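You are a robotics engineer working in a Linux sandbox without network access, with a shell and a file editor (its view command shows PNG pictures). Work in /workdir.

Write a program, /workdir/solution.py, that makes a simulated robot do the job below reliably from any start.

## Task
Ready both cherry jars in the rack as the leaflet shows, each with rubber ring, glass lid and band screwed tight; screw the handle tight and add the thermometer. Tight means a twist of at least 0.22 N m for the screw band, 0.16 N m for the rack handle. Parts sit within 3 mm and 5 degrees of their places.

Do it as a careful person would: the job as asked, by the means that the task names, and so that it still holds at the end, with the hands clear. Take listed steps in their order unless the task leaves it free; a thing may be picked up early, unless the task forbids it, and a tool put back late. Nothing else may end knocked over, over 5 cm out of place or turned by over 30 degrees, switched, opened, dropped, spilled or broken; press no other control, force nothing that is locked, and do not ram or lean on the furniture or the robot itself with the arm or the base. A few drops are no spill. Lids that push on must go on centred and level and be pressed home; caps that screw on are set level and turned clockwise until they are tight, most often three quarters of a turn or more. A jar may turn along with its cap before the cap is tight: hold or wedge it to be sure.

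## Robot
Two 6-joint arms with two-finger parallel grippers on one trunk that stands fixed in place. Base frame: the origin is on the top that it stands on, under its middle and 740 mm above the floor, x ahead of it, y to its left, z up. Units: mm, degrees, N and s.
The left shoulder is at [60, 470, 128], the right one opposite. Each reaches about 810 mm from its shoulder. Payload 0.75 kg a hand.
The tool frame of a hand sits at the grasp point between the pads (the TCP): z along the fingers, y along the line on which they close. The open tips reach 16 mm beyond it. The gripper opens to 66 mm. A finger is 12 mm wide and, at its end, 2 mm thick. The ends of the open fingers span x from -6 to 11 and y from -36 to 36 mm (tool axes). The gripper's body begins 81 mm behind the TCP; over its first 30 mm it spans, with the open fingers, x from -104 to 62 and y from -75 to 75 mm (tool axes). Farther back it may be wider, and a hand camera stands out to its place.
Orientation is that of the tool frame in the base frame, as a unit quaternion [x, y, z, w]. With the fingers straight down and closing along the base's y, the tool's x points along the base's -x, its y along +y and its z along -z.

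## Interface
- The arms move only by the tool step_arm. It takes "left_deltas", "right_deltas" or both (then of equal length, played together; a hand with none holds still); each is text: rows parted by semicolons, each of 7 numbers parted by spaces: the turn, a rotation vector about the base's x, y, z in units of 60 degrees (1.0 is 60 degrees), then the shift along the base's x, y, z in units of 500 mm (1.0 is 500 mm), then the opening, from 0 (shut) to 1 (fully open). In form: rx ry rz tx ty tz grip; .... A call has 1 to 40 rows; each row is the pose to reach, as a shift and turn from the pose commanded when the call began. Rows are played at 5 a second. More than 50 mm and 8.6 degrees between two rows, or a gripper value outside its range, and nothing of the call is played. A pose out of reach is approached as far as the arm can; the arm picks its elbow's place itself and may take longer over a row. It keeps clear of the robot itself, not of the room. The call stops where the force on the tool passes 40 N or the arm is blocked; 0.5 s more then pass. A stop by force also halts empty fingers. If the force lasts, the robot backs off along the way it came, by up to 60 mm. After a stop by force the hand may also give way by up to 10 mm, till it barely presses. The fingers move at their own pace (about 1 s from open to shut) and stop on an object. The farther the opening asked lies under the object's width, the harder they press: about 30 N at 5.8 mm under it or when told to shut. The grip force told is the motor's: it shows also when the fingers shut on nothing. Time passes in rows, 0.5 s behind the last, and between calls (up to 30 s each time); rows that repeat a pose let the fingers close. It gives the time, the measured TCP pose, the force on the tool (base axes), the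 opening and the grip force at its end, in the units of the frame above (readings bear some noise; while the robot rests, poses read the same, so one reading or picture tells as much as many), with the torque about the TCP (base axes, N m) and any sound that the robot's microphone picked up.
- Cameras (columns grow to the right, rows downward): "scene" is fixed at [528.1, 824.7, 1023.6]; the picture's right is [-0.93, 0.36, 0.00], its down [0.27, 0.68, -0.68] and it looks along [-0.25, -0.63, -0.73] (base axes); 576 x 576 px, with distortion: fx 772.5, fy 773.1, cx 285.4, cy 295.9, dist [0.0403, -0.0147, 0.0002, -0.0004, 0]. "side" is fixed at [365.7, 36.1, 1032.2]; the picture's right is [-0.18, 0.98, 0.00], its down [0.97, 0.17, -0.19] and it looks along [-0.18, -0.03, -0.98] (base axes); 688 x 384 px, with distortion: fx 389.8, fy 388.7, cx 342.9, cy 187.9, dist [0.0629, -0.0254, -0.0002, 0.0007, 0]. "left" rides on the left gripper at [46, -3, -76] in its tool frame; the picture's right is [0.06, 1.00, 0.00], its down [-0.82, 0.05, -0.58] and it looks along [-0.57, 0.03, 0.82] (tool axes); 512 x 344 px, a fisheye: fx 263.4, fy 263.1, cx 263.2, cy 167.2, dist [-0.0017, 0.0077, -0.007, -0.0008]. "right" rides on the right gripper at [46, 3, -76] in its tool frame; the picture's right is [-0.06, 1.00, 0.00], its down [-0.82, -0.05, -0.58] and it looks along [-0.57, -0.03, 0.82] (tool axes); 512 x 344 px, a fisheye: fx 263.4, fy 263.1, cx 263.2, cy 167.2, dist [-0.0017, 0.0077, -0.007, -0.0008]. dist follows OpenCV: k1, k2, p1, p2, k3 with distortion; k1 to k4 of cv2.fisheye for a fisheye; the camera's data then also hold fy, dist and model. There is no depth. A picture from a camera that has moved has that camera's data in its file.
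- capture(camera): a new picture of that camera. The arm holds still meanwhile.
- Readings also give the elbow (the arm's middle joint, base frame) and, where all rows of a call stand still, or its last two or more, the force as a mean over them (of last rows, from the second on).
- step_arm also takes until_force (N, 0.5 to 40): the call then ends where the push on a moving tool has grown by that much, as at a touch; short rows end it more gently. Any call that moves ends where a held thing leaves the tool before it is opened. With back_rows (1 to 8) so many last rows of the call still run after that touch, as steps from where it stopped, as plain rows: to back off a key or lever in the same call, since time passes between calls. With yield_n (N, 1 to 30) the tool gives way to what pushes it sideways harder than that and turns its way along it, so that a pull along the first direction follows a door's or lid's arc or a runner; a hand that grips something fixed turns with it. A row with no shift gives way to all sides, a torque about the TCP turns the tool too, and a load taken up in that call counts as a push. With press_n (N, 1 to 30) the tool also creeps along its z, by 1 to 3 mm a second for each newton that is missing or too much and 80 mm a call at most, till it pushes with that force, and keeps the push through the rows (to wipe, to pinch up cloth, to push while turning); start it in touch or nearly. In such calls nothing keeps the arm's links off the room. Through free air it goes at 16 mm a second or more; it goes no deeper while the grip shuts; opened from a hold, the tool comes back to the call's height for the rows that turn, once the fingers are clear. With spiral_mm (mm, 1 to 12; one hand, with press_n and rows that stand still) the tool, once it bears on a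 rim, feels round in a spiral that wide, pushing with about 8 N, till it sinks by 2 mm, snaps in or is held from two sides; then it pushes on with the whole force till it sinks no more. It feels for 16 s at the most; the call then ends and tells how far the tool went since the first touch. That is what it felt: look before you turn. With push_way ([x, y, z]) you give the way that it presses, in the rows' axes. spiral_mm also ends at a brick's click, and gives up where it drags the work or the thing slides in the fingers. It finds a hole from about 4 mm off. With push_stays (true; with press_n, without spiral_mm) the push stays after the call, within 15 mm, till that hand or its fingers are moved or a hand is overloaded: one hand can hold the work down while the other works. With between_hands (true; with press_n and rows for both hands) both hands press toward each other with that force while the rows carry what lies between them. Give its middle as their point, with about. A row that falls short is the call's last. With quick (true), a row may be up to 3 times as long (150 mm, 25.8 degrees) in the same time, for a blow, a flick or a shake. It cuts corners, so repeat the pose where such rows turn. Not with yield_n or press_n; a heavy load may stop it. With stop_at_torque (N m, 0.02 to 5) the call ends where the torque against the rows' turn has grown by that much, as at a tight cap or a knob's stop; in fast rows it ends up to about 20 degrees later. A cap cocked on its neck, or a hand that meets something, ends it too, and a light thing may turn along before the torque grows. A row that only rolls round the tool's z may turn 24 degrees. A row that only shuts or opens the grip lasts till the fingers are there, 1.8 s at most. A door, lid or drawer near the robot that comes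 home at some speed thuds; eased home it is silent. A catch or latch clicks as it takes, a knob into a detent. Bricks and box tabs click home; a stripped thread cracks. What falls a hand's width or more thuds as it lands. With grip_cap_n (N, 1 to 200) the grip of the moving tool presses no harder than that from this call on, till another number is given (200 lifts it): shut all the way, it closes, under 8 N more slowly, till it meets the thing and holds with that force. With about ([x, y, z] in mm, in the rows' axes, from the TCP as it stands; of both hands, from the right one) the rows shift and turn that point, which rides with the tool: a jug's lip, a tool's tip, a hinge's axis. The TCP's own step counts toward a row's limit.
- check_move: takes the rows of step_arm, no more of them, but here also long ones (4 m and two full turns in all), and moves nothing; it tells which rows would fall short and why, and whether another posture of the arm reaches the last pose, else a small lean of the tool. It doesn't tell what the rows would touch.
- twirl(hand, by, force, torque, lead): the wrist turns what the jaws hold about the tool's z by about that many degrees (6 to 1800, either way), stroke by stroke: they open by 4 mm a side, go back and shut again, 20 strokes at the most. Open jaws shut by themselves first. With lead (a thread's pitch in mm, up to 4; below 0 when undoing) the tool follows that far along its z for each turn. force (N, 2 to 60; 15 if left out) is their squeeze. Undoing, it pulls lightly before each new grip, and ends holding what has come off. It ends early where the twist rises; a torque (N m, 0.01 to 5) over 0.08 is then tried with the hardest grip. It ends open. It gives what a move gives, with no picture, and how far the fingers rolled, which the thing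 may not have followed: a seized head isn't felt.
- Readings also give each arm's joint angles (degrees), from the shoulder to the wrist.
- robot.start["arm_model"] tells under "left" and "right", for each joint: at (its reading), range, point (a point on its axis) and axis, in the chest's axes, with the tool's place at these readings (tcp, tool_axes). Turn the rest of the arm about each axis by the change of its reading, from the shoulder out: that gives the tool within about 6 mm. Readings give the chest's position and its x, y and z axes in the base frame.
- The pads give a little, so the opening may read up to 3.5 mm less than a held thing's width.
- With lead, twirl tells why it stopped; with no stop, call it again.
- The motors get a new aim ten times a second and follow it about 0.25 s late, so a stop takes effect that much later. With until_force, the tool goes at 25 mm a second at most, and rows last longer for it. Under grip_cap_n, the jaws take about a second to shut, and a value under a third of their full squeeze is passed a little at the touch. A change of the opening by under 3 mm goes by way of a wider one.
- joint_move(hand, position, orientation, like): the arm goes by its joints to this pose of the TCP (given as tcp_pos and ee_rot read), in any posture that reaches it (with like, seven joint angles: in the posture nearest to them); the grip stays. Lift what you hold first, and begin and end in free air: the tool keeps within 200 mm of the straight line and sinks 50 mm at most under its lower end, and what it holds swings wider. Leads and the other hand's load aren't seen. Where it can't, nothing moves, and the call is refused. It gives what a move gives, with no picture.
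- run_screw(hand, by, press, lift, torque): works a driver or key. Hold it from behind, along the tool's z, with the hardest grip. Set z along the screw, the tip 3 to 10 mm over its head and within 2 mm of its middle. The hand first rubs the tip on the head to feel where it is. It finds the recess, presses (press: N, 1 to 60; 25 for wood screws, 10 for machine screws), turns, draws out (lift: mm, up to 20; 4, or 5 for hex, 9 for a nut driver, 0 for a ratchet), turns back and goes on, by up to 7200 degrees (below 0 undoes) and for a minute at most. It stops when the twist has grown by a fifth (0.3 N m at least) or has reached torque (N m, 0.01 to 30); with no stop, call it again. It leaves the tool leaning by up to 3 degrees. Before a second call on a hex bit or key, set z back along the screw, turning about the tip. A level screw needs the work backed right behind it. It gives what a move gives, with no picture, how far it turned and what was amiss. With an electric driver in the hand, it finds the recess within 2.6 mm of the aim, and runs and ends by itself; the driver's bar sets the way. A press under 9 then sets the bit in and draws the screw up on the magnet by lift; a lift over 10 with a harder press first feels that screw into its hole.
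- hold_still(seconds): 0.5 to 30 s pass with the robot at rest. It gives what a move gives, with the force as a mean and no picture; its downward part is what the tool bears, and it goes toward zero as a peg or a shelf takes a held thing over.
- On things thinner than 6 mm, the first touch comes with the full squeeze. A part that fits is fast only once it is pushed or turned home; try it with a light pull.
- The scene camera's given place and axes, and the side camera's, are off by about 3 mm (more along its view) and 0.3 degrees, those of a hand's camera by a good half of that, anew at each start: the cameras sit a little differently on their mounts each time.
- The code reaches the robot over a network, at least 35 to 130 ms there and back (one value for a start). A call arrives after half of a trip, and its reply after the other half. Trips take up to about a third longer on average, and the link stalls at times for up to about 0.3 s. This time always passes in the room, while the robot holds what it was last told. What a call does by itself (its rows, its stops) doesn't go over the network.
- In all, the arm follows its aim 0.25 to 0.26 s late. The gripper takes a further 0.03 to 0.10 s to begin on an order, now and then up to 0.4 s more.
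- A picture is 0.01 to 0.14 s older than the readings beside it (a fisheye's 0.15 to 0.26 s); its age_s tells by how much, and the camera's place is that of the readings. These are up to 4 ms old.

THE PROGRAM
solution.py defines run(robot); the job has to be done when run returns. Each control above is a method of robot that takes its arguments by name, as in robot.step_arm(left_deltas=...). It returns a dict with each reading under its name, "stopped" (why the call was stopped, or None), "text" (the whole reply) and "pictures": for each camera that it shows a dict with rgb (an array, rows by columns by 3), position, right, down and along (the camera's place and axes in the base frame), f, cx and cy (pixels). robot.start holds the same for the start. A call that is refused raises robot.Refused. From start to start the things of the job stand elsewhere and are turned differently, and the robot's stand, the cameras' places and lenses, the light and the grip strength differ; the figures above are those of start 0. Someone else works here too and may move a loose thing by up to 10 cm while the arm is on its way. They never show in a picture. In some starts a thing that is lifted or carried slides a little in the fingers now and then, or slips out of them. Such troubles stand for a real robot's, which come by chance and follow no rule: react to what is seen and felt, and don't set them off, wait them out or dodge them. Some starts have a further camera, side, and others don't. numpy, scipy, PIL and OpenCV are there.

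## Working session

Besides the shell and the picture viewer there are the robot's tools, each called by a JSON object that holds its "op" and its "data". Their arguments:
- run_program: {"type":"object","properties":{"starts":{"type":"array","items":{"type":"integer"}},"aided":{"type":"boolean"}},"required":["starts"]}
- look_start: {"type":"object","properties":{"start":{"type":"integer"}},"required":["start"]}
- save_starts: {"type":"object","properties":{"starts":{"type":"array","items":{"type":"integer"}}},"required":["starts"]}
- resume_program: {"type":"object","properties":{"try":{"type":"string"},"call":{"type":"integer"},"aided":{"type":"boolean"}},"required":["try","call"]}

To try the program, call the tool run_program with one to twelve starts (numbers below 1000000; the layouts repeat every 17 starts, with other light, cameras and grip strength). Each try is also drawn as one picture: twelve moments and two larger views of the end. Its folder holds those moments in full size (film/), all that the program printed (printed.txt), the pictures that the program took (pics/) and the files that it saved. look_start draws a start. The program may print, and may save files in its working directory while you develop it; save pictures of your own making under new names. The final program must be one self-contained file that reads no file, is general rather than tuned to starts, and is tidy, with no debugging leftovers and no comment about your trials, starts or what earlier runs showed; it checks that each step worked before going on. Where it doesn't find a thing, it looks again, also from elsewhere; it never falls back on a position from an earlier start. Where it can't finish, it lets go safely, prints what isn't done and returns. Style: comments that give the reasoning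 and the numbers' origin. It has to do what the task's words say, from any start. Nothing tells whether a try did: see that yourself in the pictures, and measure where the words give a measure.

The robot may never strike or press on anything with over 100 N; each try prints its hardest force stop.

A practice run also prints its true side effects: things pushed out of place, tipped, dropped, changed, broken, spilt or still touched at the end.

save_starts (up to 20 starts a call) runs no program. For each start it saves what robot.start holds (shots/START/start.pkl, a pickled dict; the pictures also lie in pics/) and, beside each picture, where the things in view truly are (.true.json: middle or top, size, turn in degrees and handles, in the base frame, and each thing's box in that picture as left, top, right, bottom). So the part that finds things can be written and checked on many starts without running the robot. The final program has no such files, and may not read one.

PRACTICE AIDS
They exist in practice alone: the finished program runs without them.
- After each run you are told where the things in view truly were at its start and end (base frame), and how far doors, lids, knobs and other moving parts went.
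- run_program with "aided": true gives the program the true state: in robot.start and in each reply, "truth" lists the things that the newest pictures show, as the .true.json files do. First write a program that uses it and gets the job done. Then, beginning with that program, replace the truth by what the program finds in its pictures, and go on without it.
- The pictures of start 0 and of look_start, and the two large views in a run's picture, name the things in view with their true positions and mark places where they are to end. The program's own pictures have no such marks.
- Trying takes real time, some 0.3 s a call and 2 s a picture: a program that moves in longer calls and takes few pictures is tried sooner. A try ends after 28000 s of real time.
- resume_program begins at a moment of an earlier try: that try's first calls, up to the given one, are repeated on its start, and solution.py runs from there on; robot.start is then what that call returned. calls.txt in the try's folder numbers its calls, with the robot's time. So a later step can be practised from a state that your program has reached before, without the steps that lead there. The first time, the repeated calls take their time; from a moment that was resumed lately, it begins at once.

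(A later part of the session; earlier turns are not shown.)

{"op": "run_program", "data": {"starts": [0,2,4,5,7,9,10,11,13,14,15,16], "aided": true}}

```text
start 0: the program ran to its end; ended at 434 s after 296 calls; force stops 0; side effects: bottling ring1 is still touched; picture: runs/015_start0/film.png
truly, at the start (base frame, mm): boiler rack middle [141.0, 35.0, 22.0], turned 78.0 degrees; open jar of cherries middle [-9.0, -143.0, 53.0], turned 71.0 degrees; rubber ring middle [256.0, -261.0, 18.0], turned 76.0 degrees; glass lid middle [289.0, 174.0, 6.0], turned 100.0 degrees; open jar of cherries middle [149.0, -274.0, 53.0], turned 89.0 degrees; rubber ring middle [276.0, -184.0, 18.0], turned 76.0 degrees; glass lid middle [210.0, 298.0, 6.0], turned 101.0 degrees; bottling thermometer middle [18.0, 310.0, 82.0], turned 107.0 degrees; screw band middle [214.0, 210.0, 14.0], turned 86.0 degrees; screw band middle [136.0, 287.0, 14.0], turned 84.0 degrees; rack handle middle [42.0, 233.0, 88.0], turned 107.0 degrees; ring board middle [266.0, -222.0, 8.0], turned 76.0 degrees; handle holder middle [30.0, 271.0, 20.0], turned 107.0 degrees
truly, at the end (base frame, mm): boiler rack middle [141.0, 35.0, 22.0], turned 78.0 degrees; open jar of cherries middle [126.0, -29.0, 61.0], turned 51.0 degrees; rubber ring middle [153.0, 97.0, 142.0], turned 160.0 degrees; glass lid middle [289.0, 174.0, 6.0], turned 100.0 degrees; open jar of cherries middle [154.0, 99.0, 61.0], turned 102.0 degrees; rubber ring middle [276.0, -184.0, 18.0], turned 76.0 degrees; glass lid middle [210.0, 298.0, 6.0], turned 101.0 degrees; bottling thermometer middle [18.0, 310.0, 82.0], turned 107.0 degrees; screw band middle [214.0, 210.0, 14.0], turned 86.0 degrees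; screw band middle [136.0, 287.0, 14.0], turned 84.0 degrees; rack handle middle [42.0, 233.0, 88.0], turned 107.0 degrees; handle holder middle [30.0, 271.0, 20.0], turned 107.0 degrees; ring board middle [266.0, -223.0, 8.0], turned 76.0 degrees; leaflet middle [-214.0, -45.0, 133.0], turned 95.0 degrees
Trying again: the right arm finds no free way
Trying again: the right arm finds no free way
Trying again: the right arm finds no free way
Trying again: the right arm finds no free way
Trying again: the right arm finds no free way
Trying again: the right arm finds no free way
Trying again: the right arm finds no free way
Trying again: the right arm finds no free way
FAILED the rubber ring at the first cup the rubber ring could not be fitted
Traceback (most recent call last):
  File "solution.py", line 1539, in run
    for arm in job.arms: job.park(arm)
                         ~~~~~~~~^^^^^
  File "solution.py", line 1066, in park
    self.steer(arm, p, pointing(0), SAFE_HEIGHT)
    ~~~~~~~~~~^^^^^^^^^^^^^^^^^^^^^^^^^^^^^^^^^^
  File "solution.py", line 1061, in steer
    travel(arm, p, axes, np.vstack([self.obstacles(), arm_shell(other, *other.pose(), other.opening)]), least_height)
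    ~~~~~~^^^^^^^^^^^^^^^^^^^^^^^^^^^^^^^^^^^^^^^^^^^^^^^^^^^^^^^^^^^^^^^^^^^^^^^^^^^^^^^^^^^^^^^^^^^^^^^^^^^^^^^^^^^
  File "solution.py", line 925, in travel
    legs = route(arm, p, axes, cloud, pace, least_height)
  File "solution.py", line 918, in route
    raise Trouble("the %s arm finds no free way" % arm.side)
<run_path>.Trouble: the right arm finds no free way

start 2: the program ran to its end; ended at 1664 s after 1205 calls; force stops 0; side effects: bottling thermometer is still touched; picture: runs/015_start2/film.png
truly, at the start (base frame, mm): boiler rack middle [186.0, -18.0, 22.0], turned 91.0 degrees; open jar of cherries middle [92.0, -213.0, 53.0], turned 92.0 degrees; rubber ring middle [280.0, -291.0, 18.0], turned 71.0 degrees; glass lid middle [324.0, 61.0, 6.0], turned 115.0 degrees; open jar of cherries middle [181.0, -301.0, 53.0], turned 117.0 degrees; rubber ring middle [306.0, -215.0, 18.0], turned 71.0 degrees; glass lid middle [343.0, 183.0, 6.0], turned 65.0 degrees; bottling thermometer middle [61.0, 310.0, 82.0], turned 72.0 degrees; screw band middle [158.0, 179.0, 14.0], turned 86.0 degrees; screw band middle [242.0, 204.0, 14.0], turned 119.0 degrees; rack handle middle [37.0, 234.0, 88.0], turned 72.0 degrees; ring board middle [293.0, -253.0, 8.0], turned 71.0 degrees; handle holder middle [49.0, 272.0, 20.0], turned 72.0 degrees
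truly, at the end (base frame, mm): boiler rack middle [184.0, -24.0, 22.0], turned 89.0 degrees; open jar of cherries middle [183.0, -89.0, 61.0], turned 79.0 degrees; rubber ring middle [186.0, 42.0, 106.0], turned 156.0 degrees; glass lid middle [183.0, -89.0, 114.0], turned 92.0 degrees; open jar of cherries middle [185.0, 41.0, 61.0], turned 140.0 degrees; rubber ring middle [183.0, -89.0, 106.0], turned 130.0 degrees; glass lid middle [186.0, 41.0, 114.0], turned 34.0 degrees; bottling thermometer middle [229.0, -25.0, 124.0], turned -51.0 degrees; screw band middle [185.0, 41.0, 108.0], turned -146.0 degrees; screw band middle [183.0, -89.0, 108.0], turned -74.0 degrees; rack handle middle [184.0, -24.0, 95.0], turned -174.0 degrees; ring board middle [293.0, -253.0, 8.0], turned 71.0 degrees; handle holder middle [49.0, 272.0, 20.0], turned 72.0 degrees; leaflet middle [-174.0, -33.0, 133.0], turned 88.0 degrees
Trying again: the screw band has been moved
FAILED tightening the handle the rack handle does not get tight
Trying again: the left arm finds no free way
Trying again: the left arm finds no free way
Trying again: the left arm finds no free way
Trying again: the left arm finds no free way
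Trying again: the left arm finds no free way
Trying again: the left arm finds no free way
Trying again: the left arm finds no free way
Trying again: the left arm finds no free way
FAILED the thermometer the thermometer could not be fitted
Traceback (most recent call last):
  File "solution.py", line 1539, in run
    for arm in job.arms: job.park(arm)
                         ~~~~~~~~^^^^^
  File "solution.py", line 1066, in park
    self.steer(arm, p, pointing(0), SAFE_HEIGHT)
    ~~~~~~~~~~^^^^^^^^^^^^^^^^^^^^^^^^^^^^^^^^^^
  File "solution.py", line 1061, in steer
    travel(arm, p, axes, np.vstack([self.obstacles(), arm_shell(other, *other.pose(), other.opening)]), least_height)
    ~~~~~~^^^^^^^^^^^^^^^^^^^^^^^^^^^^^^^^^^^^^^^^^^^^^^^^^^^^^^^^^^^^^^^^^^^^^^^^^^^^^^^^^^^^^^^^^^^^^^^^^^^^^^^^^^^
  File "solution.py", line 925, in travel
    legs = route(arm, p, axes, cloud, pace, least_height)
  File "solution.py", line 918, in route
    raise Trouble("the %s arm finds no free way" % arm.side)
<run_path>.Trouble: the left arm finds no free way

start 4: the program ran to its end; ended at 1618 s after 1171 calls; force stops 0; side effects: bottling thermometer is still touched; picture: runs/015_start4/film.png
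truly, at the start (base frame, mm): boiler rack middle [213.0, -14.0, 22.0], turned 76.0 degrees; open jar of cherries middle [153.0, -211.0, 53.0], turned 96.0 degrees; rubber ring middle [321.0, -305.0, 18.0], turned 83.0 degrees; glass lid middle [282.0, 187.0, 6.0], turned 73.0 degrees; open jar of cherries middle [35.0, -176.0, 53.0], turned 84.0 degrees; rubber ring middle [331.0, -226.0, 18.0], turned 83.0 degrees; glass lid middle [282.0, 274.0, 6.0], turned 80.0 degrees; bottling thermometer middle [36.0, 211.0, 82.0], turned 70.0 degrees; screw band middle [152.0, 177.0, 14.0], turned 94.0 degrees; screw band middle [153.0, 269.0, 14.0], turned 95.0 degrees; rack handle middle [8.0, 136.0, 88.0], turned 70.0 degrees; ring board middle [326.0, -265.0, 8.0], turned 83.0 degrees; handle holder middle [22.0, 173.0, 20.0], turned 70.0 degrees
truly, at the end (base frame, mm): boiler rack middle [210.0, -15.0, 22.0], turned 73.0 degrees; open jar of cherries middle [191.0, -77.0, 61.0], turned 91.0 degrees; rubber ring middle [230.0, 47.0, 106.0], turned 108.0 degrees; glass lid middle [230.0, 47.0, 114.0], turned 65.0 degrees; open jar of cherries middle [230.0, 48.0, 61.0], turned 118.0 degrees; rubber ring middle [191.0, -77.0, 106.0], turned 130.0 degrees; glass lid middle [191.0, -78.0, 114.0], turned 48.0 degrees; bottling thermometer middle [257.0, -27.0, 120.0], turned 137.0 degrees; screw band middle [230.0, 48.0, 108.0], turned -7.0 degrees; screw band middle [191.0, -77.0, 108.0], turned -91.0 degrees; rack handle middle [210.0, -15.0, 95.0], turned -171.0 degrees; ring board middle [326.0, -265.0, 8.0], turned 83.0 degrees; handle holder middle [22.0, 173.0, 20.0], turned 70.0 degrees
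Trying again: the rack handle has been moved
FAILED tightening the handle the rack handle does not get tight
Trying again: the left arm finds no free way
Trying again: the left arm finds no free way
Trying again: the left arm finds no free way
Trying again: the left arm finds no free way
Trying again: the left arm finds no free way
Trying again: the left arm finds no free way
Trying again: the left arm finds no free way
Trying again: the left arm finds no free way
FAILED the thermometer the thermometer could not be fitted
Traceback (most recent call last):
  File "solution.py", line 1539, in run
    for arm in job.arms: job.park(arm)
                         ~~~~~~~~^^^^^
  File "solution.py", line 1066, in park
    self.steer(arm, p, pointing(0), SAFE_HEIGHT)
    ~~~~~~~~~~^^^^^^^^^^^^^^^^^^^^^^^^^^^^^^^^^^
  File "solution.py", line 1061, in steer
    travel(arm, p, axes, np.vstack([self.obstacles(), arm_shell(other, *other.pose(), other.opening)]), least_height)
    ~~~~~~^^^^^^^^^^^^^^^^^^^^^^^^^^^^^^^^^^^^^^^^^^^^^^^^^^^^^^^^^^^^^^^^^^^^^^^^^^^^^^^^^^^^^^^^^^^^^^^^^^^^^^^^^^^
  File "solution.py", line 925, in travel
    legs = route(arm, p, axes, cloud, pace, least_height)
  File "solution.py", line 918, in route
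    raise Trouble("the %s arm finds no free way" % arm.side)
<run_path>.Trouble: the left arm finds no free way

start 5: the program ran to its end; ended at 446 s after 305 calls; force stops 0; side effects: bottling ring2 is still touched; picture: runs/015_start5/film.png
truly, at the start (base frame, mm): boiler rack middle [160.0, 5.0, 22.0], turned -73.0 degrees; open jar of cherries middle [176.0, 193.0, 53.0], turned -68.0 degrees; rubber ring middle [60.0, 273.0, 18.0], turned -124.0 degrees; glass lid middle [19.0, -178.0, 6.0], turned -104.0 degrees; open jar of cherries middle [246.0, 305.0, 53.0], turned -89.0 degrees; rubber ring middle [16.0, 207.0, 18.0], turned -124.0 degrees; glass lid middle [7.0, -317.0, 6.0], turned -98.0 degrees; bottling thermometer middle [217.0, -295.0, 82.0], turned -103.0 degrees; screw band middle [114.0, -185.0, 14.0], turned -80.0 degrees; screw band middle [105.0, -271.0, 14.0], turned -93.0 degrees; rack handle middle [235.0, -217.0, 88.0], turned -103.0 degrees; handle holder middle [226.0, -256.0, 20.0], turned -103.0 degrees; leaflet middle [474.0, -104.0, 133.0], turned -91.0 degrees; ring board middle [38.0, 240.0, 8.0], turned -124.0 degrees
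truly, at the end (base frame, mm): boiler rack middle [160.0, 4.0, 22.0], turned -73.0 degrees; open jar of cherries middle [140.0, 68.0, 61.0], turned -77.0 degrees; rubber ring middle [60.0, 274.0, 18.0], turned -124.0 degrees; glass lid middle [19.0, -178.0, 6.0], turned -104.0 degrees; open jar of cherries middle [179.0, -58.0, 61.0], turned -125.0 degrees; rubber ring middle [181.0, -60.0, 121.0], turned -139.0 degrees; glass lid middle [7.0, -317.0, 6.0], turned -98.0 degrees; bottling thermometer middle [217.0, -295.0, 82.0], turned -103.0 degrees; screw band middle [114.0, -185.0, 14.0], turned -80.0 degrees; screw band middle [105.0, -271.0, 14.0], turned -93.0 degrees; rack handle middle [235.0, -217.0, 88.0], turned -103.0 degrees; handle holder middle [226.0, -256.0, 20.0], turned -103.0 degrees; leaflet middle [474.0, -104.0, 133.0], turned -91.0 degrees; star anise jar middle [533.0, -535.0, 55.0], turned -102.0 degrees; ring board middle [38.0, 241.0, 8.0], turned -124.0 degrees; pectin jar middle [545.0, -635.0, 55.0], turned -82.0 degrees
Trying again: the left arm finds no free way
Trying again: the left arm finds no free way
Trying again: the left arm finds no free way
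Trying again: the left arm finds no free way
Trying again: the left arm finds no free way
Trying again: the left arm finds no free way
Trying again: the left arm finds no free way
Trying again: the left arm finds no free way
FAILED the rubber ring at the first cup the rubber ring could not be fitted
Traceback (most recent call last):
  File "solution.py", line 1539, in run
    for arm in job.arms: job.park(arm)
                         ~~~~~~~~^^^^^
  File "solution.py", line 1066, in park
    self.steer(arm, p, pointing(0), SAFE_HEIGHT)
    ~~~~~~~~~~^^^^^^^^^^^^^^^^^^^^^^^^^^^^^^^^^^
  File "solution.py", line 1061, in steer
    travel(arm, p, axes, np.vstack([self.obstacles(), arm_shell(other, *other.pose(), other.opening)]), least_height)
    ~~~~~~^^^^^^^^^^^^^^^^^^^^^^^^^^^^^^^^^^^^^^^^^^^^^^^^^^^^^^^^^^^^^^^^^^^^^^^^^^^^^^^^^^^^^^^^^^^^^^^^^^^^^^^^^^^
  File "solution.py", line 925, in travel
    legs = route(arm, p, axes, cloud, pace, least_height)
  File "solution.py", line 918, in route
    raise Trouble("the %s arm finds no free way" % arm.side)
<run_path>.Trouble: the left arm finds no free way

start 7: the program ran to its end; ended at 1624 s after 1234 calls; force stops 0; side effects: none; picture: runs/015_start7/film.png
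truly, at the start (base frame, mm): boiler rack middle [152.0, -67.0, 22.0], turned 84.0 degrees; open jar of cherries middle [20.0, -201.0, 53.0], turned 72.0 degrees; rubber ring middle [266.0, -377.0, 18.0], turned 112.0 degrees; glass lid middle [261.0, 91.0, 6.0], turned 100.0 degrees; open jar of cherries middle [128.0, -258.0, 53.0], turned 108.0 degrees; rubber ring middle [236.0, -303.0, 18.0], turned 112.0 degrees; glass lid middle [245.0, 198.0, 6.0], turned 67.0 degrees; bottling thermometer middle [27.0, 258.0, 82.0], turned 109.0 degrees; screw band middle [179.0, 106.0, 14.0], turned 81.0 degrees; screw band middle [140.0, 201.0, 14.0], turned 94.0 degrees; rack handle middle [52.0, 183.0, 88.0], turned 109.0 degrees; ring board middle [251.0, -340.0, 8.0], turned 112.0 degrees; handle holder middle [39.0, 220.0, 20.0], turned 109.0 degrees
truly, at the end (base frame, mm): boiler rack middle [150.0, -70.0, 22.0], turned 84.0 degrees; open jar of cherries middle [142.0, -136.0, 61.0], turned 50.0 degrees; rubber ring middle [155.0, -3.0, 106.0], turned 167.0 degrees; glass lid middle [143.0, -136.0, 114.0], turned 135.0 degrees; open jar of cherries middle [156.0, -4.0, 61.0], turned 117.0 degrees; rubber ring middle [142.0, -136.0, 106.0], turned 147.0 degrees; glass lid middle [156.0, -5.0, 114.0], turned 42.0 degrees; bottling thermometer middle [239.0, -78.0, 12.0], turned 127.0 degrees; screw band middle [142.0, -136.0, 111.0], turned 173.0 degrees; screw band middle [156.0, -4.0, 108.0], turned 180.0 degrees; rack handle middle [150.0, -70.0, 95.0], turned -147.0 degrees; ring board middle [250.0, -340.0, 8.0], turned 112.0 degrees; handle holder middle [39.0, 220.0, 20.0], turned 109.0 degrees
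FAILED tightening the band at the second cup the fingers do not get down round the screw band
FAILED tightening the handle the rack handle does not get tight
Trying again: the tube is not where it was
Trying again: the tube is not where it was
Trying again: the tube is not where it was
Trying again: the tube is not where it was

start 9: the program ran to its end; ended at 559 s after 409 calls; force stops 0; side effects: bottling lid1 is still touched; picture: runs/015_start9/film.png
truly, at the start (base frame, mm): boiler rack middle [171.0, -10.0, 22.0], turned -82.0 degrees; open jar of cherries middle [239.0, 180.0, 53.0], turned -80.0 degrees; rubber ring middle [18.0, 247.0, 18.0], turned -74.0 degrees; glass lid middle [6.0, -123.0, 6.0], turned -58.0 degrees; open jar of cherries middle [134.0, 223.0, 53.0], turned -81.0 degrees; rubber ring middle [40.0, 170.0, 18.0], turned -74.0 degrees; glass lid middle [4.0, -225.0, 6.0], turned -129.0 degrees; bottling thermometer middle [293.0, -259.0, 82.0], turned -78.0 degrees; screw band middle [192.0, -198.0, 14.0], turned -89.0 degrees; screw band middle [180.0, -281.0, 14.0], turned -74.0 degrees; rack handle middle [277.0, -181.0, 88.0], turned -78.0 degrees; leaflet middle [478.0, 100.0, 133.0], turned -86.0 degrees; handle holder middle [285.0, -220.0, 20.0], turned -78.0 degrees; ring board middle [29.0, 208.0, 8.0], turned -74.0 degrees
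truly, at the end (base frame, mm): boiler rack middle [171.0, -10.0, 22.0], turned -82.0 degrees; open jar of cherries middle [162.0, 56.0, 61.0], turned -98.0 degrees; rubber ring middle [179.0, -75.0, 106.0], turned 2.0 degrees; glass lid middle [245.0, -449.0, 246.0], turned -105.0 degrees; open jar of cherries middle [179.0, -75.0, 61.0], turned -82.0 degrees; rubber ring middle [162.0, 57.0, 106.0], turned -17.0 degrees; glass lid middle [18.0, -222.0, 6.0], turned -135.0 degrees; bottling thermometer middle [293.0, -259.0, 82.0], turned -78.0 degrees; screw band middle [192.0, -198.0, 14.0], turned -89.0 degrees; screw band middle [180.0, -281.0, 14.0], turned -74.0 degrees; rack handle middle [277.0, -181.0, 88.0], turned -78.0 degrees; handle holder middle [285.0, -220.0, 20.0], turned -78.0 degrees; star anise jar middle [533.0, -535.0, 55.0], turned -102.0 degrees; pectin jar middle [545.0, -635.0, 55.0], turned -82.0 degrees; ring board middle [29.0, 208.0, 8.0], turned -75.0 degrees; leaflet middle [478.0, 100.0, 133.0], turned -86.0 degrees
Trying again: the right arm was stopped: stopped in row 10 (right hand): the held thing left the tool; the commanded pose is now the measured one
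Trying again: a pose is out of the right arm's reach
Trying again: a pose is out of the right arm's reach
Trying again: a pose is out of the right arm's reach
Trying again: a pose is out of the right arm's reach
Trying again: a pose is out of the right arm's reach
Trying again: a pose is out of the right arm's reach
Trying again: a pose is out of the right arm's reach
FAILED the glass lid at the second cup the glass lid could not be fitted

start 10: the program ran to its end; ended at 384 s after 283 calls; force stops 0; side effects: bottling ring2 is still touched; picture: runs/015_start10/film.png
truly, at the start (base frame, mm): boiler rack middle [157.0, -40.0, 22.0], turned -75.0 degrees; open jar of cherries middle [239.0, 136.0, 53.0], turned -102.0 degrees; rubber ring middle [16.0, 221.0, 18.0], turned -105.0 degrees; glass lid middle [-48.0, -117.0, 6.0], turned -86.0 degrees; open jar of cherries middle [183.0, 234.0, 53.0], turned -62.0 degrees; rubber ring middle [-5.0, 144.0, 18.0], turned -105.0 degrees; glass lid middle [5.0, -270.0, 6.0], turned -65.0 degrees; bottling thermometer middle [289.0, -305.0, 82.0], turned -65.0 degrees; screw band middle [139.0, -212.0, 14.0], turned -88.0 degrees; screw band middle [131.0, -298.0, 14.0], turned -108.0 degrees; rack handle middle [255.0, -233.0, 88.0], turned -65.0 degrees; handle holder middle [272.0, -269.0, 20.0], turned -65.0 degrees; leaflet middle [480.0, -2.0, 133.0], turned -82.0 degrees
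truly, at the end (base frame, mm): boiler rack middle [157.0, -40.0, 22.0], turned -75.0 degrees; open jar of cherries middle [140.0, 23.0, 61.0], turned -119.0 degrees; rubber ring middle [15.0, 222.0, 18.0], turned -105.0 degrees; glass lid middle [-48.0, -117.0, 6.0], turned -86.0 degrees; open jar of cherries middle [174.0, -104.0, 61.0], turned -76.0 degrees; rubber ring middle [260.0, 445.0, 252.0], turned -60.0 degrees; glass lid middle [5.0, -270.0, 6.0], turned -65.0 degrees; bottling thermometer middle [289.0, -305.0, 82.0], turned -65.0 degrees; screw band middle [139.0, -212.0, 14.0], turned -88.0 degrees; screw band middle [131.0, -298.0, 14.0], turned -108.0 degrees; rack handle middle [255.0, -233.0, 88.0], turned -65.0 degrees; handle holder middle [272.0, -269.0, 20.0], turned -65.0 degrees; star anise jar middle [533.0, -585.0, 55.0], turned -102.0 degrees; pectin jar middle [545.0, -685.0, 55.0], turned -82.0 degrees; ring board middle [5.0, 183.0, 8.0], turned -105.0 degrees
Trying again: a pose is out of the left arm's reach
Trying again: a pose is out of the left arm's reach
Trying again: a pose is out of the left arm's reach
Trying again: a pose is out of the left arm's reach
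Trying again: a pose is out of the left arm's reach
Trying again: a pose is out of the left arm's reach
Trying again: a pose is out of the left arm's reach
Trying again: a pose is out of the left arm's reach
FAILED the rubber ring at the first cup the rubber ring could not be fitted

start 11: the program ran to its end; ended at 367 s after 243 calls; force stops 0; side effects: bottling cherries1 is still touched; picture: runs/015_start11/film.png
truly, at the start (base frame, mm): boiler rack middle [171.0, 46.0, 22.0], turned 89.0 degrees; open jar of cherries middle [64.0, -140.0, 53.0], turned 60.0 degrees; rubber ring middle [240.0, -212.0, 18.0], turned 80.0 degrees; glass lid middle [303.0, 135.0, 6.0], turned 85.0 degrees; open jar of cherries middle [129.0, -250.0, 53.0], turned 58.0 degrees; rubber ring middle [254.0, -134.0, 18.0], turned 80.0 degrees; glass lid middle [229.0, 235.0, 6.0], turned 84.0 degrees; bottling thermometer middle [43.0, 208.0, 82.0], turned 57.0 degrees; screw band middle [152.0, 229.0, 14.0], turned 89.0 degrees; screw band middle [41.0, 314.0, 14.0], turned 109.0 degrees; rack handle middle [0.0, 141.0, 88.0], turned 57.0 degrees; ring board middle [247.0, -173.0, 8.0], turned 80.0 degrees; handle holder middle [22.0, 175.0, 20.0], turned 57.0 degrees
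truly, at the end (base frame, mm): boiler rack middle [171.0, 46.0, 22.0], turned 89.0 degrees; open jar of cherries middle [250.0, -453.0, 221.0], turned -31.0 degrees; rubber ring middle [240.0, -212.0, 18.0], turned 80.0 degrees; glass lid middle [303.0, 135.0, 6.0], turned 85.0 degrees; open jar of cherries middle [129.0, -250.0, 53.0], turned 58.0 degrees; rubber ring middle [254.0, -134.0, 18.0], turned 80.0 degrees; glass lid middle [229.0, 235.0, 6.0], turned 84.0 degrees; bottling thermometer middle [43.0, 208.0, 82.0], turned 57.0 degrees; screw band middle [152.0, 229.0, 14.0], turned 89.0 degrees; screw band middle [41.0, 314.0, 14.0], turned 109.0 degrees; rack handle middle [0.0, 141.0, 88.0], turned 57.0 degrees; ring board middle [247.0, -173.0, 8.0], turned 80.0 degrees; handle holder middle [22.0, 175.0, 20.0], turned 57.0 degrees
Trying again: the jar has been moved
Trying again: the jar does not go into its place
Trying again: the right arm finds no free way
Trying again: the right arm finds no free way
Trying again: the right arm finds no free way
Trying again: the right arm finds no free way
Trying again: the right arm finds no free way
Trying again: the right arm finds no free way
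FAILED the jar at the first cup the jar could not be fitted

start 13: the program ran to its end; ended at 401 s after 281 calls; force stops 0; side effects: bottling ring1 is still touched; picture: runs/015_start13/film.png
truly, at the start (base frame, mm): boiler rack middle [190.0, 110.0, 22.0], turned 71.0 degrees; open jar of cherries middle [135.0, -62.0, 53.0], turned 107.0 degrees; rubber ring middle [286.0, -246.0, 18.0], turned 82.0 degrees; glass lid middle [328.0, 181.0, 6.0], turned 116.0 degrees; open jar of cherries middle [176.0, -176.0, 53.0], turned 113.0 degrees; rubber ring middle [296.0, -167.0, 18.0], turned 82.0 degrees; glass lid middle [296.0, 322.0, 6.0], turned 78.0 degrees; bottling thermometer middle [39.0, 268.0, 82.0], turned 97.0 degrees; screw band middle [166.0, 285.0, 14.0], turned 79.0 degrees; screw band middle [194.0, 377.0, 14.0], turned 63.0 degrees; rack handle middle [50.0, 189.0, 88.0], turned 97.0 degrees; ring board middle [291.0, -207.0, 8.0], turned 82.0 degrees
truly, at the end (base frame, mm): boiler rack middle [190.0, 110.0, 22.0], turned 71.0 degrees; open jar of cherries middle [212.0, 172.0, 61.0], turned 127.0 degrees; rubber ring middle [268.0, -451.0, 250.0], turned 62.0 degrees; glass lid middle [328.0, 181.0, 6.0], turned 116.0 degrees; open jar of cherries middle [168.0, 49.0, 61.0], turned 119.0 degrees; rubber ring middle [296.0, -167.0, 18.0], turned 82.0 degrees; glass lid middle [296.0, 322.0, 6.0], turned 78.0 degrees; bottling thermometer middle [39.0, 268.0, 82.0], turned 97.0 degrees; screw band middle [166.0, 285.0, 14.0], turned 79.0 degrees; screw band middle [194.0, 377.0, 14.0], turned 63.0 degrees; rack handle middle [50.0, 189.0, 88.0], turned 97.0 degrees; ring board middle [290.0, -207.0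, 8.0], turned 82.0 degrees; handle holder middle [45.0, 228.0, 20.0], turned 97.0 degrees
Trying again: a pose is out of the right arm's reach
Trying again: a pose is out of the right arm's reach
Trying again: a pose is out of the right arm's reach
Trying again: a pose is out of the right arm's reach
Trying again: a pose is out of the right arm's reach
Trying again: a pose is out of the right arm's reach
Trying again: a pose is out of the right arm's reach
Trying again: a pose is out of the right arm's reach
FAILED the rubber ring at the first cup the rubber ring could not be fitted

start 14: the program ran to its end; ended at 460 s after 320 calls; force stops 0; side effects: bottling ring1 is still touched; picture: runs/015_start14/film.png
truly, at the start (base frame, mm): boiler rack middle [211.0, 12.0, 22.0], turned 60.0 degrees; open jar of cherries middle [102.0, -197.0, 53.0], turned 80.0 degrees; rubber ring middle [271.0, -283.0, 18.0], turned 104.0 degrees; glass lid middle [298.0, 190.0, 6.0], turned 99.0 degrees; open jar of cherries middle [27.0, -309.0, 53.0], turned 74.0 degrees; rubber ring middle [251.0, -205.0, 18.0], turned 104.0 degrees; glass lid middle [309.0, 285.0, 6.0], turned 96.0 degrees; bottling thermometer middle [13.0, 220.0, 82.0], turned 109.0 degrees; screw band middle [150.0, 183.0, 14.0], turned 98.0 degrees; screw band middle [140.0, 268.0, 14.0], turned 89.0 degrees; rack handle middle [38.0, 144.0, 88.0], turned 109.0 degrees; ring board middle [261.0, -244.0, 8.0], turned 104.0 degrees; handle holder middle [26.0, 182.0, 20.0], turned 109.0 degrees
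truly, at the end (base frame, mm): boiler rack middle [211.0, 11.0, 22.0], turned 60.0 degrees; open jar of cherries middle [244.0, 68.0, 61.0], turned 69.0 degrees; rubber ring middle [253.0, -448.0, 251.0], turned 90.0 degrees; glass lid middle [298.0, 190.0, 6.0], turned 99.0 degrees; open jar of cherries middle [177.0, -45.0, 61.0], turned 46.0 degrees; rubber ring middle [251.0, -205.0, 18.0], turned 104.0 degrees; glass lid middle [309.0, 285.0, 6.0], turned 96.0 degrees; bottling thermometer middle [13.0, 220.0, 82.0], turned 109.0 degrees; screw band middle [150.0, 183.0, 14.0], turned 98.0 degrees; screw band middle [140.0, 268.0, 14.0], turned 89.0 degrees; rack handle middle [38.0, 144.0, 88.0], turned 109.0 degrees; ring board middle [261.0, -244.0, 8.0], turned 104.0 degrees; handle holder middle [26.0, 182.0, 20.0], turned 109.0 degrees
Trying again: a pose is out of the right arm's reach
Trying again: a pose is out of the right arm's reach
Trying again: a pose is out of the right arm's reach
Trying again: a pose is out of the right arm's reach
Trying again: a pose is out of the right arm's reach
Trying again: a pose is out of the right arm's reach
Trying again: a pose is out of the right arm's reach
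Trying again: a pose is out of the right arm's reach
FAILED the rubber ring at the first cup the rubber ring could not be fitted

start 15: the program ran to its end; ended at 1270 s after 1079 calls; force stops 0; side effects: bottling ring2 is still touched; picture: runs/015_start15/film.png
truly, at the start (base frame, mm): boiler rack middle [179.0, -45.0, 22.0], turned 61.0 degrees; open jar of cherries middle [-1.0, -230.0, 53.0], turned 82.0 degrees; rubber ring middle [285.0, -332.0, 18.0], turned 88.0 degrees; glass lid middle [276.0, 123.0, 6.0], turned 75.0 degrees; open jar of cherries middle [130.0, -248.0, 53.0], turned 57.0 degrees; rubber ring middle [288.0, -252.0, 18.0], turned 88.0 degrees; glass lid middle [245.0, 210.0, 6.0], turned 66.0 degrees; bottling thermometer middle [-7.0, 261.0, 82.0], turned 109.0 degrees; screw band middle [176.0, 133.0, 14.0], turned 82.0 degrees; screw band middle [108.0, 236.0, 14.0], turned 99.0 degrees; rack handle middle [19.0, 186.0, 88.0], turned 109.0 degrees; ring board middle [287.0, -292.0, 8.0], turned 88.0 degrees; handle holder middle [6.0, 223.0, 20.0], turned 109.0 degrees
truly, at the end (base frame, mm): boiler rack middle [179.0, -44.0, 22.0], turned 61.0 degrees; open jar of cherries middle [147.0, -101.0, 61.0], turned 53.0 degrees; rubber ring middle [211.0, 15.0, 106.0], turned 166.0 degrees; glass lid middle [276.0, 123.0, 6.0], turned 75.0 degrees; open jar of cherries middle [211.0, 15.0, 61.0], turned 61.0 degrees; rubber ring middle [258.0, -450.0, 258.0], turned 52.0 degrees; glass lid middle [245.0, 210.0, 6.0], turned 66.0 degrees; bottling thermometer middle [-7.0, 261.0, 82.0], turned 109.0 degrees; screw band middle [176.0, 133.0, 14.0], turned 82.0 degrees; screw band middle [108.0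, 236.0, 14.0], turned 99.0 degrees; rack handle middle [19.0, 186.0, 88.0], turned 109.0 degrees; ring board middle [286.0, -292.0, 8.0], turned 88.0 degrees; handle holder middle [6.0, 223.0, 20.0], turned 109.0 degrees
Trying again: the rubber ring does not go into its place
Trying again: the rubber ring does not go into its place
Trying again: the rubber ring does not go into its place
Trying again: the rubber ring does not go into its place
Trying again: the rubber ring does not go into its place
Trying again: the rubber ring does not go into its place
Trying again: the rubber ring does not go into its place
Trying again: the rubber ring does not go into its place
FAILED the rubber ring at the second cup the rubber ring could not be fitted

start 16: the program ran to its end; ended at 405 s after 296 calls; force stops 0; side effects: bottling ring1 is still touched; picture: runs/015_start16/film.png
truly, at the start (base frame, mm): boiler rack middle [137.0, 45.0, 22.0], turned 95.0 degrees; open jar of cherries middle [60.0, -127.0, 53.0], turned 111.0 degrees; rubber ring middle [224.0, -284.0, 18.0], turned 109.0 degrees; glass lid middle [293.0, 229.0, 6.0], turned 82.0 degrees; open jar of cherries middle [49.0, -268.0, 53.0], turned 83.0 degrees; rubber ring middle [198.0, -209.0, 18.0], turned 109.0 degrees; glass lid middle [207.0, 337.0, 6.0], turned 92.0 degrees; bottling thermometer middle [-12.0, 260.0, 82.0], turned 96.0 degrees; screw band middle [145.0, 208.0, 14.0], turned 99.0 degrees; screw band middle [83.0, 322.0, 14.0], turned 106.0 degrees; rack handle middle [-3.0, 180.0, 88.0], turned 96.0 degrees; ring board middle [211.0, -246.0, 8.0], turned 109.0 degrees; handle holder middle [-7.0, 220.0, 20.0], turned 96.0 degrees
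truly, at the end (base frame, mm): boiler rack middle [137.0, 45.0, 22.0], turned 95.0 degrees; open jar of cherries middle [131.0, 110.0, 61.0], turned 103.0 degrees; rubber ring middle [258.0, -450.0, 250.0], turned 58.0 degrees; glass lid middle [293.0, 229.0, 6.0], turned 82.0 degrees; open jar of cherries middle [144.0, -20.0, 61.0], turned 68.0 degrees; rubber ring middle [198.0, -209.0, 18.0], turned 109.0 degrees; glass lid middle [207.0, 337.0, 6.0], turned 92.0 degrees; bottling thermometer middle [-12.0, 260.0, 82.0], turned 96.0 degrees; screw band middle [145.0, 208.0, 14.0], turned 99.0 degrees; screw band middle [83.0, 322.0, 14.0], turned 106.0 degrees; rack handle middle [-3.0, 180.0, 88.0], turned 96.0 degrees; ring board middle [211.0, -246.0, 8.0], turned 109.0 degrees; handle holder middle [-7.0, 220.0, 20.0], turned 96.0 degrees
Trying again: a pose is out of the right arm's reach
Trying again: a pose is out of the right arm's reach
Trying again: a pose is out of the right arm's reach
Trying again: a pose is out of the right arm's reach
Trying again: a pose is out of the right arm's reach
Trying again: a pose is out of the right arm's reach
Trying again: a pose is out of the right arm's reach
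Trying again: a pose is out of the right arm's reach
FAILED the rubber ring at the first cup the rubber ring could not be fitted
```

```bash
cd /workdir && for s in 0 5 10 11 13; do echo "--- $s"; grep -v '   lower' runs/015_start$s/dev.txt | awk '/##### the jar/{f=1} f' | awk '/TROUBLE/{n++} n<2' | tail -n 9 | cut -c1-210; done
```

```text
--- 0
243 close [ 257.06 -267.11   14.83] 0.96 ('off', array([ 1.1, -6.1, -1.7]), [16.0, 20.0], 'tilt', 0)
251 gripped 46.3 [-0.43 -0.46 -0.79]
257 in hand [ 4.48  0.1  13.1 ] [ 0.72  0.1  -0.16] top [ 0.69  0.09 -0.16] tilt 0.76 0.96 ('off', array([ 8.5, -3.5,  0.1]), [129.0, 134.0], 'tilt', 1)
257 locate jar [-0.12 -1.    1.64] 0.61 ('off', array([ 8. , -4.5,  1.6]), [8.0, 114.0], 'tilt', 0)
270 inserted rubber ring [-0.    1.71  3.26] ([154.0, 101.0, 109.0], [104.0, 114.0], 6, 161.0)
276 in hand [ 4.26  0.09 13.19] [-0.22 -0.01  0.09] top [0.13 0.03 0.05] tilt 5.84 0.96 ('off', array([ 7.7, -4. ,  0.7]), [127.0, 135.0], 'tilt', 6)
276 locate jar [ 0.01 -0.74  3.85] 0.4 ('off', array([ 8.1, -3.3,  3.9]), [8.0, 114.0], 'tilt', 0)
279 inserted rubber ring [ 0.29 -0.74 39.27] ([154.0, 97.0, 144.0], [142.0, 147.0], 1, 160.0)
280 TROUBLE the right arm finds no free way r rack [141, 35, 22] y78.0 t0 | erries [126, -29, 61] y51.0 t0 | r ring [154, 97, 145] y160.0 t1 | ss lid [289, 174, 6] y100.0 t0 | erries [154, 99, 61] y102.0 t0 | r
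--- 5
255 close [  8.96 204.32  16.39] 1.0 ('off', array([-7. , -2.7, -0.1]), [16.0, 20.0], 'tilt', 0)
264 gripped 46.9 [-0.71 -0.31 -2.44]
270 in hand [ 3.76  0.21 12.3 ] [-0.19  0.21  0.75] top [-0.12  0.21  0.75] tilt 2.06 1.0 ('off', array([-2.3,  0.8, -0.5]), [126.0, 131.0], 'tilt', 1)
270 locate jar [ 0.14 -0.56 -0.17] 0.97 ('off', array([-2.2,  0.2, -0.2]), [8.0, 114.0], 'tilt', 0)
280 inserted rubber ring [-1.22  3.66  5.96] ([178.0, -57.0, 112.0], [109.0, 116.0], 3, -139.0)
285 in hand [ 3.83  0.19 12.1 ] [ 0.07 -0.02 -0.2 ] top [ 0.01 -0.02 -0.2 ] tilt 1.31 1.0 ('off', array([-2.1,  0.1,  0.4]), [121.0, 127.0], 'tilt', 2)
285 locate jar [-0.16  2.23  0.16] 0.97 ('off', array([-2.5,  1. ,  0.2]), [8.0, 114.0], 'tilt', 0)
288 inserted rubber ring [ 0.96 -0.46 19.75] ([180.0, -58.0, 126.0], [123.0, 129.0], 2, -139.0)
289 TROUBLE the left arm finds no free way r rack [160, 4, 22] y-73.0 t0 | erries [140, 68, 61] y-77.0 t0 | ss lid [19, -178, 6] y-104.0 t0 | erries [179, -58, 61] y-125.0 t0 | r ring [180, -60, 125] y-139.0 t2
--- 10
218 gripped 46.7 [ 0.98  0.92 -2.51]
224 in hand [ 4.42  0.34 11.5 ] [0.55 0.34 0.02] top [0.55 0.38 0.02] tilt 0.6 0.95 ('off', array([ 2.5,  2.9, -0.1]), [127.0, 131.0], 'tilt', 0)
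224 locate jar [-1.31  5.29  6.83] 0.71 ('off', array([0.7, 8.1, 6.8]), [8.0, 114.0], 'tilt', 0)
240 inserted rubber ring [ 0.19 -0.98  5.14] ([173.0, -100.0, 112.0], [101.0, 123.0], 17, -139.0)
244 in hand [3.6  0.28 9.25] [-0.82 -0.06 -2.25] top [ 0.12 -0.15 -2.29] tilt 18.38 1.0 ('off', array([2.2, 3. , 0.2]), [121.0, 144.0], 'tilt', 18)
244 locate jar [ 0.04  0.24 -1.06] 0.91 ('off', array([ 2.1,  2.1, -1.1]), [8.0, 114.0], 'tilt', 0)
244 TROUBLE a pose is out of the left arm's reach r rack [157, -40, 22] y-75.0 t0 | erries [140, 23, 61] y-119.0 t0 | ss lid [-48, -117, 6] y-86.0 t0 | erries [174, -104, 61] y-76.0 t0 | r ring [173, -100, 132]
249 in hand [3.5  0.32 9.39] [-0.1   0.04  0.14] top [-0.08  0.06  0.14] tilt 17.82 0.99 ('off', array([ 2.5,  2.9, -0.2]), [111.0, 133.0], 'tilt', 17)
249 locate jar [-0.1   0.66 -0.56] 0.86 ('off', array([ 2. ,  2.5, -0.6]), [8.0, 114.0], 'tilt', 0)
--- 11
171 inserted jar [-0.67 -1.83 24.85] ([172.0, 118.0, 83.0], [28.0, 137.0], 3, 49.0)
177 in hand [34.03  0.54 90.69] [ 0.28 -0.26 -0.27] top [ 0.08  0.04 -0.21] tilt 0.65 0.83 ('off', array([-4.4, -4.1,  3.2]), [36.0, 146.0], 'tilt', 3)
185 inserted jar [-0.57  1.   25.2 ] ([174.0, 121.0, 83.0], [28.0, 138.0], 3, 49.0)
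191 in hand [33.95  0.43 90.76] [-0.08 -0.11  0.07] top [-0.07  0.    0.07] tilt 1.25 0.93 ('off', array([-4.2, -3.6,  3.5]), [36.0, 144.0], 'tilt', 2)
198 inserted jar [-0.5   1.78 25.32] ([171.0, 122.0, 83.0], [28.0, 138.0], 3, 49.0)
204 in hand [34.14  0.67 90.69] [ 0.19  0.24 -0.07] top [-0.06  0.03  0.01] tilt 1.09 0.87 ('off', array([-4.9, -4.7,  3.7]), [39.0, 148.0], 'tilt', 2)
212 inserted jar [-0.87 -2.38 26.42] ([172.0, 120.0, 84.0], [29.0, 139.0], 3, 49.0)
218 in hand [34.19  0.67 90.63] [ 0.04 -0.   -0.06] top [ 0.01  0.02 -0.05] tilt 1.04 0.87 ('off', array([-4.8, -4.4,  3.2]), [35.0, 144.0], 'tilt', 2)
225 inserted jar [-0.53 -2.92 25.59] ([172.0, 117.0, 83.0], [29.0, 138.0], 2, 49.0)
--- 13
220 inserted rubber ring [ 0.2   0.02 22.19] ([213.0, 172.0, 125.0], [123.0, 128.0], 1, 137.0)
224 in hand [ 5.6  -0.27 13.09] [-0.04 -0.02  0.14] top [-0.04 -0.02  0.14] tilt 3.0 0.93 ('off', array([-1. , -0.6, -0.1]), [124.0, 131.0], 'tilt', 2)
224 locate jar [-1.36 -5.14  3.59] 0.53 ('off', array([-1.8, -3.4,  3.6]), [8.0, 114.0], 'tilt', 0)
237 inserted rubber ring [0.64 1.77 6.54] ([212.0, 170.0, 112.0], [103.0, 121.0], 15, 137.0)
242 in hand [ 4.24 -0.3  10.95] [-1.35 -0.04 -2.13] top [-0.61  0.03 -2.42] tilt 15.32 0.9 ('off', array([-1.2, -0.4,  0.5]), [117.0, 137.0], 'tilt', 15)
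242 locate jar [-1.08 -5.68  0.12] 0.33 ('off', array([-1.5, -4. ,  0.1]), [8.0, 114.0], 'tilt', 0)
242 TROUBLE a pose is out of the right arm's reach r rack [190, 110, 22] y71.0 t0 | erries [212, 172, 61] y127.0 t0 | r ring [211, 168, 127] y137.0 t15 | ss lid [328, 181, 6] y116.0 t0 | erries [168, 49, 61] y1
247 in hand [ 4.28 -0.26 10.86] [ 0.04  0.04 -0.09] top [ 0.04  0.05 -0.09] tilt 16.26 0.92 ('off', array([-1. , -0.5,  0.8]), [115.0, 135.0], 'tilt', 16)
247 locate jar [-1.61 -6.85  1.76] 0.6 ('off', array([-2.1, -5.1,  1.8]), [8.0, 114.0], 'tilt', 0)
```

```bash
cd /workdir && grep -v '   lower' runs/015_start2/dev.txt | awk '/##### tightening the band at the first/{f=1} f' | awk '/##### tightening the band at the second/{exit} 1' | sed 's/ | r ring[^|]*//g; s/ | ss lid[^|]*//g' | cut -c1-230
```

```text
520 ##### tightening the band at the first cup t 714.0
520 ===== hold left gap 16 heading -132 lean 84 roll -59 right roll 10 lean 0
527 stand off [-1.45  0.38 -0.33] [  40.21   33.41  114.23   83.38   86.81 -148.08]
531 at jar [-1.81  0.17 -0.18] r rack [186, -18, 22] y91.0 t0 | erries [188, -82, 61] y82.0 t0| ss lid [188, -82, 114] y95.0 t0 | erries [184, 48, 61] y142.0 t0| ss lid [184, 47, 114] y37.0 t0 | w band [184, 48, 114] y45.0 t0 | w 
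533 holds 57.4 [-1.28  0.15  0.13] [ 4.3 -4.9 -0.2] r rack [186, -17, 22] y91.0 t0 | erries [188, -82, 61] y82.0 t0| ss lid [188, -82, 114] y95.0 t0 | erries [183, 50, 61] y141.0 t0| ss lid [184, 49, 114] y35.0 t0 | w band [183, 5
537 locate screw band [0.5  1.94 0.03] 1.0 ('off', array([ 5.9,  1.2, -0.3]), [100.0, 129.0], 'tilt', 1)
547 gripped 53.4 [-0.6  -0.29 -1.52]
548   wind 45 twist 0.04 [ 0.5 -2.7 -0.3] 53.4 [-0.91 -0.38 -1.44]
549   wind 30 twist 0.04 [ 0.3  0.7 -0.1] 53.4 [-1.07 -0.69 -1.2 ]
550   wind 15 twist 0.04 [ -2.4 -10.4  -3.4] 53.4 [-1.14 -0.84 -0.76]
551   wind 0 twist 0.03 [-2.  -6.3  0.3] 53.4 [-1.26 -0.39 -1.03]
555 locate screw band [-0.63  0.03  1.05] 0.94 ('off', array([ 6.3,  1.3, -0.3]), [101.0, 130.0], 'tilt', 1)
555 stroke 0 r rack [186, -17, 22] y91.0 t0 | erries [187, -82, 61] y82.0 t0| ss lid [187, -82, 114] y95.0 t0 | erries [183, 50, 63] y141.0 t1| ss lid [183, 50, 116] y35.0 t1 | w band [182, 50, 116] y-16.0 t1 | w band [187, -82, 1
561 gripped 52.5 [-0.57 -0.44 -0.4 ]
562   wind 45 twist 0.06 [2.1 9.1 4.1] 52.5 [-0.77 -0.31 -0.49]
563   wind 30 twist 0.05 [ 2.2 12.1  6.9] 52.5 [-0.79 -0.1  -1.35]
564   wind 15 twist 0.07 [1.8 8.5 3.7] 52.5 [-0.91  0.13 -1.53]
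565   wind 0 twist 0.04 [ 2.1 14.1  6.2] 52.5 [-1.03  0.   -1.82]
569 locate screw band [-0.76  0.19  0.86] 0.93 ('off', array([6.2, 1.4, 0.5]), [100.0, 130.0], 'tilt', 1)
569 stroke 1 r rack [186, -17, 22] y91.0 t0 | erries [187, -82, 61] y82.0 t0| ss lid [187, -82, 114] y95.0 t0 | erries [183, 50, 63] y141.0 t1| ss lid [183, 50, 117] y35.0 t1 | w band [182, 50, 115] y-75.0 t1 | w band [187, -82, 1
575 gripped 53.1 [-0.35 -0.17 -0.96]
576   wind 45 twist 0.07 [2.6 8.5 2.9] 53.1 [-0.47 -0.24 -0.99]
577   wind 30 twist 0.05 [1.9 9.5 2.2] 53.1 [-0.63 -0.1  -1.1 ]
578   wind 15 twist 0.05 [-0.7 -6.3 -0.9] 53.1 [-0.86 -0.5  -1.01]
579   wind 0 twist 0.05 [1.6 6.6 1.1] 53.1 [-1.11 -0.47 -0.82]
583 locate screw band [-0.87 -0.01  0.88] 0.99 ('off', array([6.1, 1.2, 0.5]), [101.0, 130.0], 'tilt', 1)
583 stroke 2 r rack [186, -17, 22] y91.0 t0 | erries [187, -82, 61] y82.0 t0| ss lid [187, -82, 114] y95.0 t0 | erries [183, 50, 64] y141.0 t1| ss lid [183, 50, 117] y35.0 t1 | w band [182, 50, 115] y-135.0 t1 | w band [187, -82, 
592 gripped 53.4 [-0.36  0.3  -1.88]
593   wind 45 twist 0.04 [ 0.2  1.4 -0.1] 53.4 [-0.11  0.74 -2.1 ]
594   wind 30 twist 0.10 [ 0.8 -1.1  0.3] 53.4 [-0.08  0.55 -2.52]
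595   wind 15 twist 0.03 [1.5 7.1 0.4] 53.4 [-0.01  0.28 -2.95]
596   wind 0 twist 0.01 [2.2 8.4 2.5] 53.4 [-0.36  0.17 -2.84]
600 locate screw band [-1.04  0.2   0.03] 0.96 ('off', array([ 5.9,  1.4, -0.3]), [100.0, 130.0], 'tilt', 1)
600 stroke 3 r rack [186, -17, 22] y91.0 t0 | erries [187, -82, 61] y82.0 t0| ss lid [187, -82, 114] y95.0 t0 | erries [183, 50, 64] y141.0 t1| ss lid [182, 50, 118] y35.0 t1 | w band [182, 50, 115] y165.0 t1 | w band [187, -82, 1
604 gripped 52.5 [-0.28 -1.18  0.3 ]
605   wind 45 twist 0.07 [1.1 3.  0.7] 52.5 [-0.66 -1.07  0.32]
606   wind 30 twist 0.06 [-0.7 -4.2  0.2] 52.5 [-0.86 -1.45  0.66]
607   wind 15 twist 0.08 [ 0.3  0.2 -1. ] 52.5 [-1.05 -1.22  0.65]
608   wind 0 twist 0.05 [-0.8  1.6  0.7] 52.5 [-1.   -1.01  0.69]
612 locate screw band [-0.79  0.05  0.36] 0.97 ('off', array([6.2, 1.3, 0. ]), [100.0, 130.0], 'tilt', 1)
612 stroke 4 r rack [186, -17, 22] y91.0 t0 | erries [187, -82, 61] y82.0 t0| ss lid [187, -82, 114] y95.0 t0 | erries [183, 50, 65] y141.0 t1| ss lid [182, 50, 118] y35.0 t1 | w band [182, 50, 115] y106.0 t1 | w band [187, -82, 1
620 gripped 53.4 [-0.35 -0.54 -4.19]
621   wind 45 twist 0.02 [-0.8 -1.9  1. ] 53.4 [-0.59 -0.54 -4.29]
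622   wind 30 twist 0.03 [-1.6 -6.1 -1.7] 53.4 [-0.5  -0.94 -3.7 ]
623   wind 15 twist 0.06 [ -1.6 -10.5  -5.5] 53.4 [-0.41 -1.28 -2.82]
624   wind 0 twist 0.04 [ -2.2 -11.1  -3. ] 53.1 [-0.47 -1.17 -2.34]
628 locate screw band [-1.19  0.09  0.46] 0.95 ('off', array([5.8, 1.3, 0.1]), [100.0, 130.0], 'tilt', 1)
628 stroke 5 r rack [186, -17, 22] y91.0 t0 | erries [187, -82, 61] y82.0 t0| ss lid [187, -82, 114] y95.0 t0 | erries [183, 50, 66] y140.0 t1| ss lid [182, 50, 119] y35.0 t1 | w band [182, 50, 115] y46.0 t1 | w band [187, -82, 11
635 gripped 53.1 [-0.05 -0.29 -0.19]
636   wind 45 twist 0.05 [-1.2 -4.7 -0.5] 53.1 [-0.07 -0.18 -0.62]
637   wind 30 twist 0.02 [ 0.7  6.6 -0.1] 53.1 [-0.38 -0.35 -0.6 ]
638   wind 15 twist 0.03 [ 1.   3.8 -0.1] 53.1 [-0.62 -0.19 -1.01]
639   wind 0 twist 0.04 [ 0.2  2.9 -0.8] 53.1 [-0.7  -0.02 -1.02]
643 locate screw band [-1.13  0.2  -0.94] 0.97 ('off', array([ 5.8,  1.4, -0.3]), [99.0, 129.0], 'tilt', 1)
643 stroke 6 r rack [186, -17, 22] y91.0 t0 | erries [187, -82, 61] y82.0 t0| ss lid [187, -82, 114] y95.0 t0 | erries [183, 50, 65] y140.0 t1| ss lid [182, 50, 119] y35.0 t1 | w band [182, 50, 114] y-13.0 t1 | w band [187, -82, 1
650 gripped 52.5 [-0.53 -0.3   0.1 ]
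651   wind 45 twist 0.06 [ 2.9 11.9  7.7] 52.5 [-0.19 -0.13 -0.49]
652   wind 30 twist 0.05 [ 1.2  2.5 -0.2] 52.5 [-0.48 -0.38 -0.41]
653   wind 15 twist 0.05 [-1.2 -1.3 -0.4] 52.5 [-0.56 -0.15 -0.62]
654   wind 0 twist 0.04 [-1.3 -7.6 -0.9] 52.5 [-0.95 -0.32 -0.41]
658 locate screw band [-1.28  0.28 -1.69] 0.98 ('off', array([ 5.7,  1.5, -0. ]), [98.0, 128.0], 'tilt', 1)
658 stroke 7 r rack [186, -17, 22] y91.0 t0 | erries [187, -82, 61] y82.0 t0| ss lid [187, -82, 114] y95.0 t0 | erries [182, 50, 65] y140.0 t1| ss lid [182, 50, 118] y35.0 t1 | w band [182, 50, 113] y-73.0 t1 | w band [187, -82, 1
664 gripped 53.4 [ 0.   -0.34 -0.13]
665   wind 45 twist 0.06 [ 0.  -2.6  0.7] 53.4 [ 0.21  0.1  -0.75]
666   wind 30 twist 0.04 [0.8 3.8 0. ] 53.4 [ 0.04 -0.   -0.62]
667   wind 15 twist 0.06 [1.4 6.4 0.7] 53.4 [-0.06  0.23 -1.06]
668   wind 0 twist 0.04 [0.3 3.  0.8] 53.4 [-0.33  0.34 -1.14]
672 locate screw band [-0.86  0.59 -2.49] 0.95 ('off', array([6.1, 0.8, 0.2]), [97.0, 127.0], 'tilt', 1)
672 stroke 8 r rack [186, -17, 22] y91.0 t0 | erries [187, -82, 61] y82.0 t0| ss lid [187, -82, 114] y95.0 t0 | erries [183, 50, 65] y140.0 t1| ss lid [182, 50, 118] y35.0 t1 | w band [182, 51, 112] y-133.0 t1 | w band [187, -82, 
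677 gripped 53.1 [-0.28 -0.51 -2.12]
681   wind 45 twist 0.31 [ 2.3  6.3 -0.3] 52.5 [-0.58 -0.55 -1.99]
685   wind 40 twist 0.47 [ 0.8 -0.6 -0.7] 52.5 [-1.37 -1.04 -1.64]
690 locate screw band [-1.62  0.08 -1.78] 1.0 ('off', array([ 5.3,  1.3, -0.1]), [98.0, 128.0], 'tilt', 1)
690 TIGHT [0.03 0.04 0.05 0.01 0.05 0.04 0.04 0.04 0.04 0.47] [187.32  51.33  -1.78] r rack [186, -17, 22] y91.0 t0 | erries [187, -82, 61] y82.0 t0| ss lid [187, -82, 114] y95.0 t0 | erries [182, 50, 66] y140.0 t1| ss lid [182, 5
```

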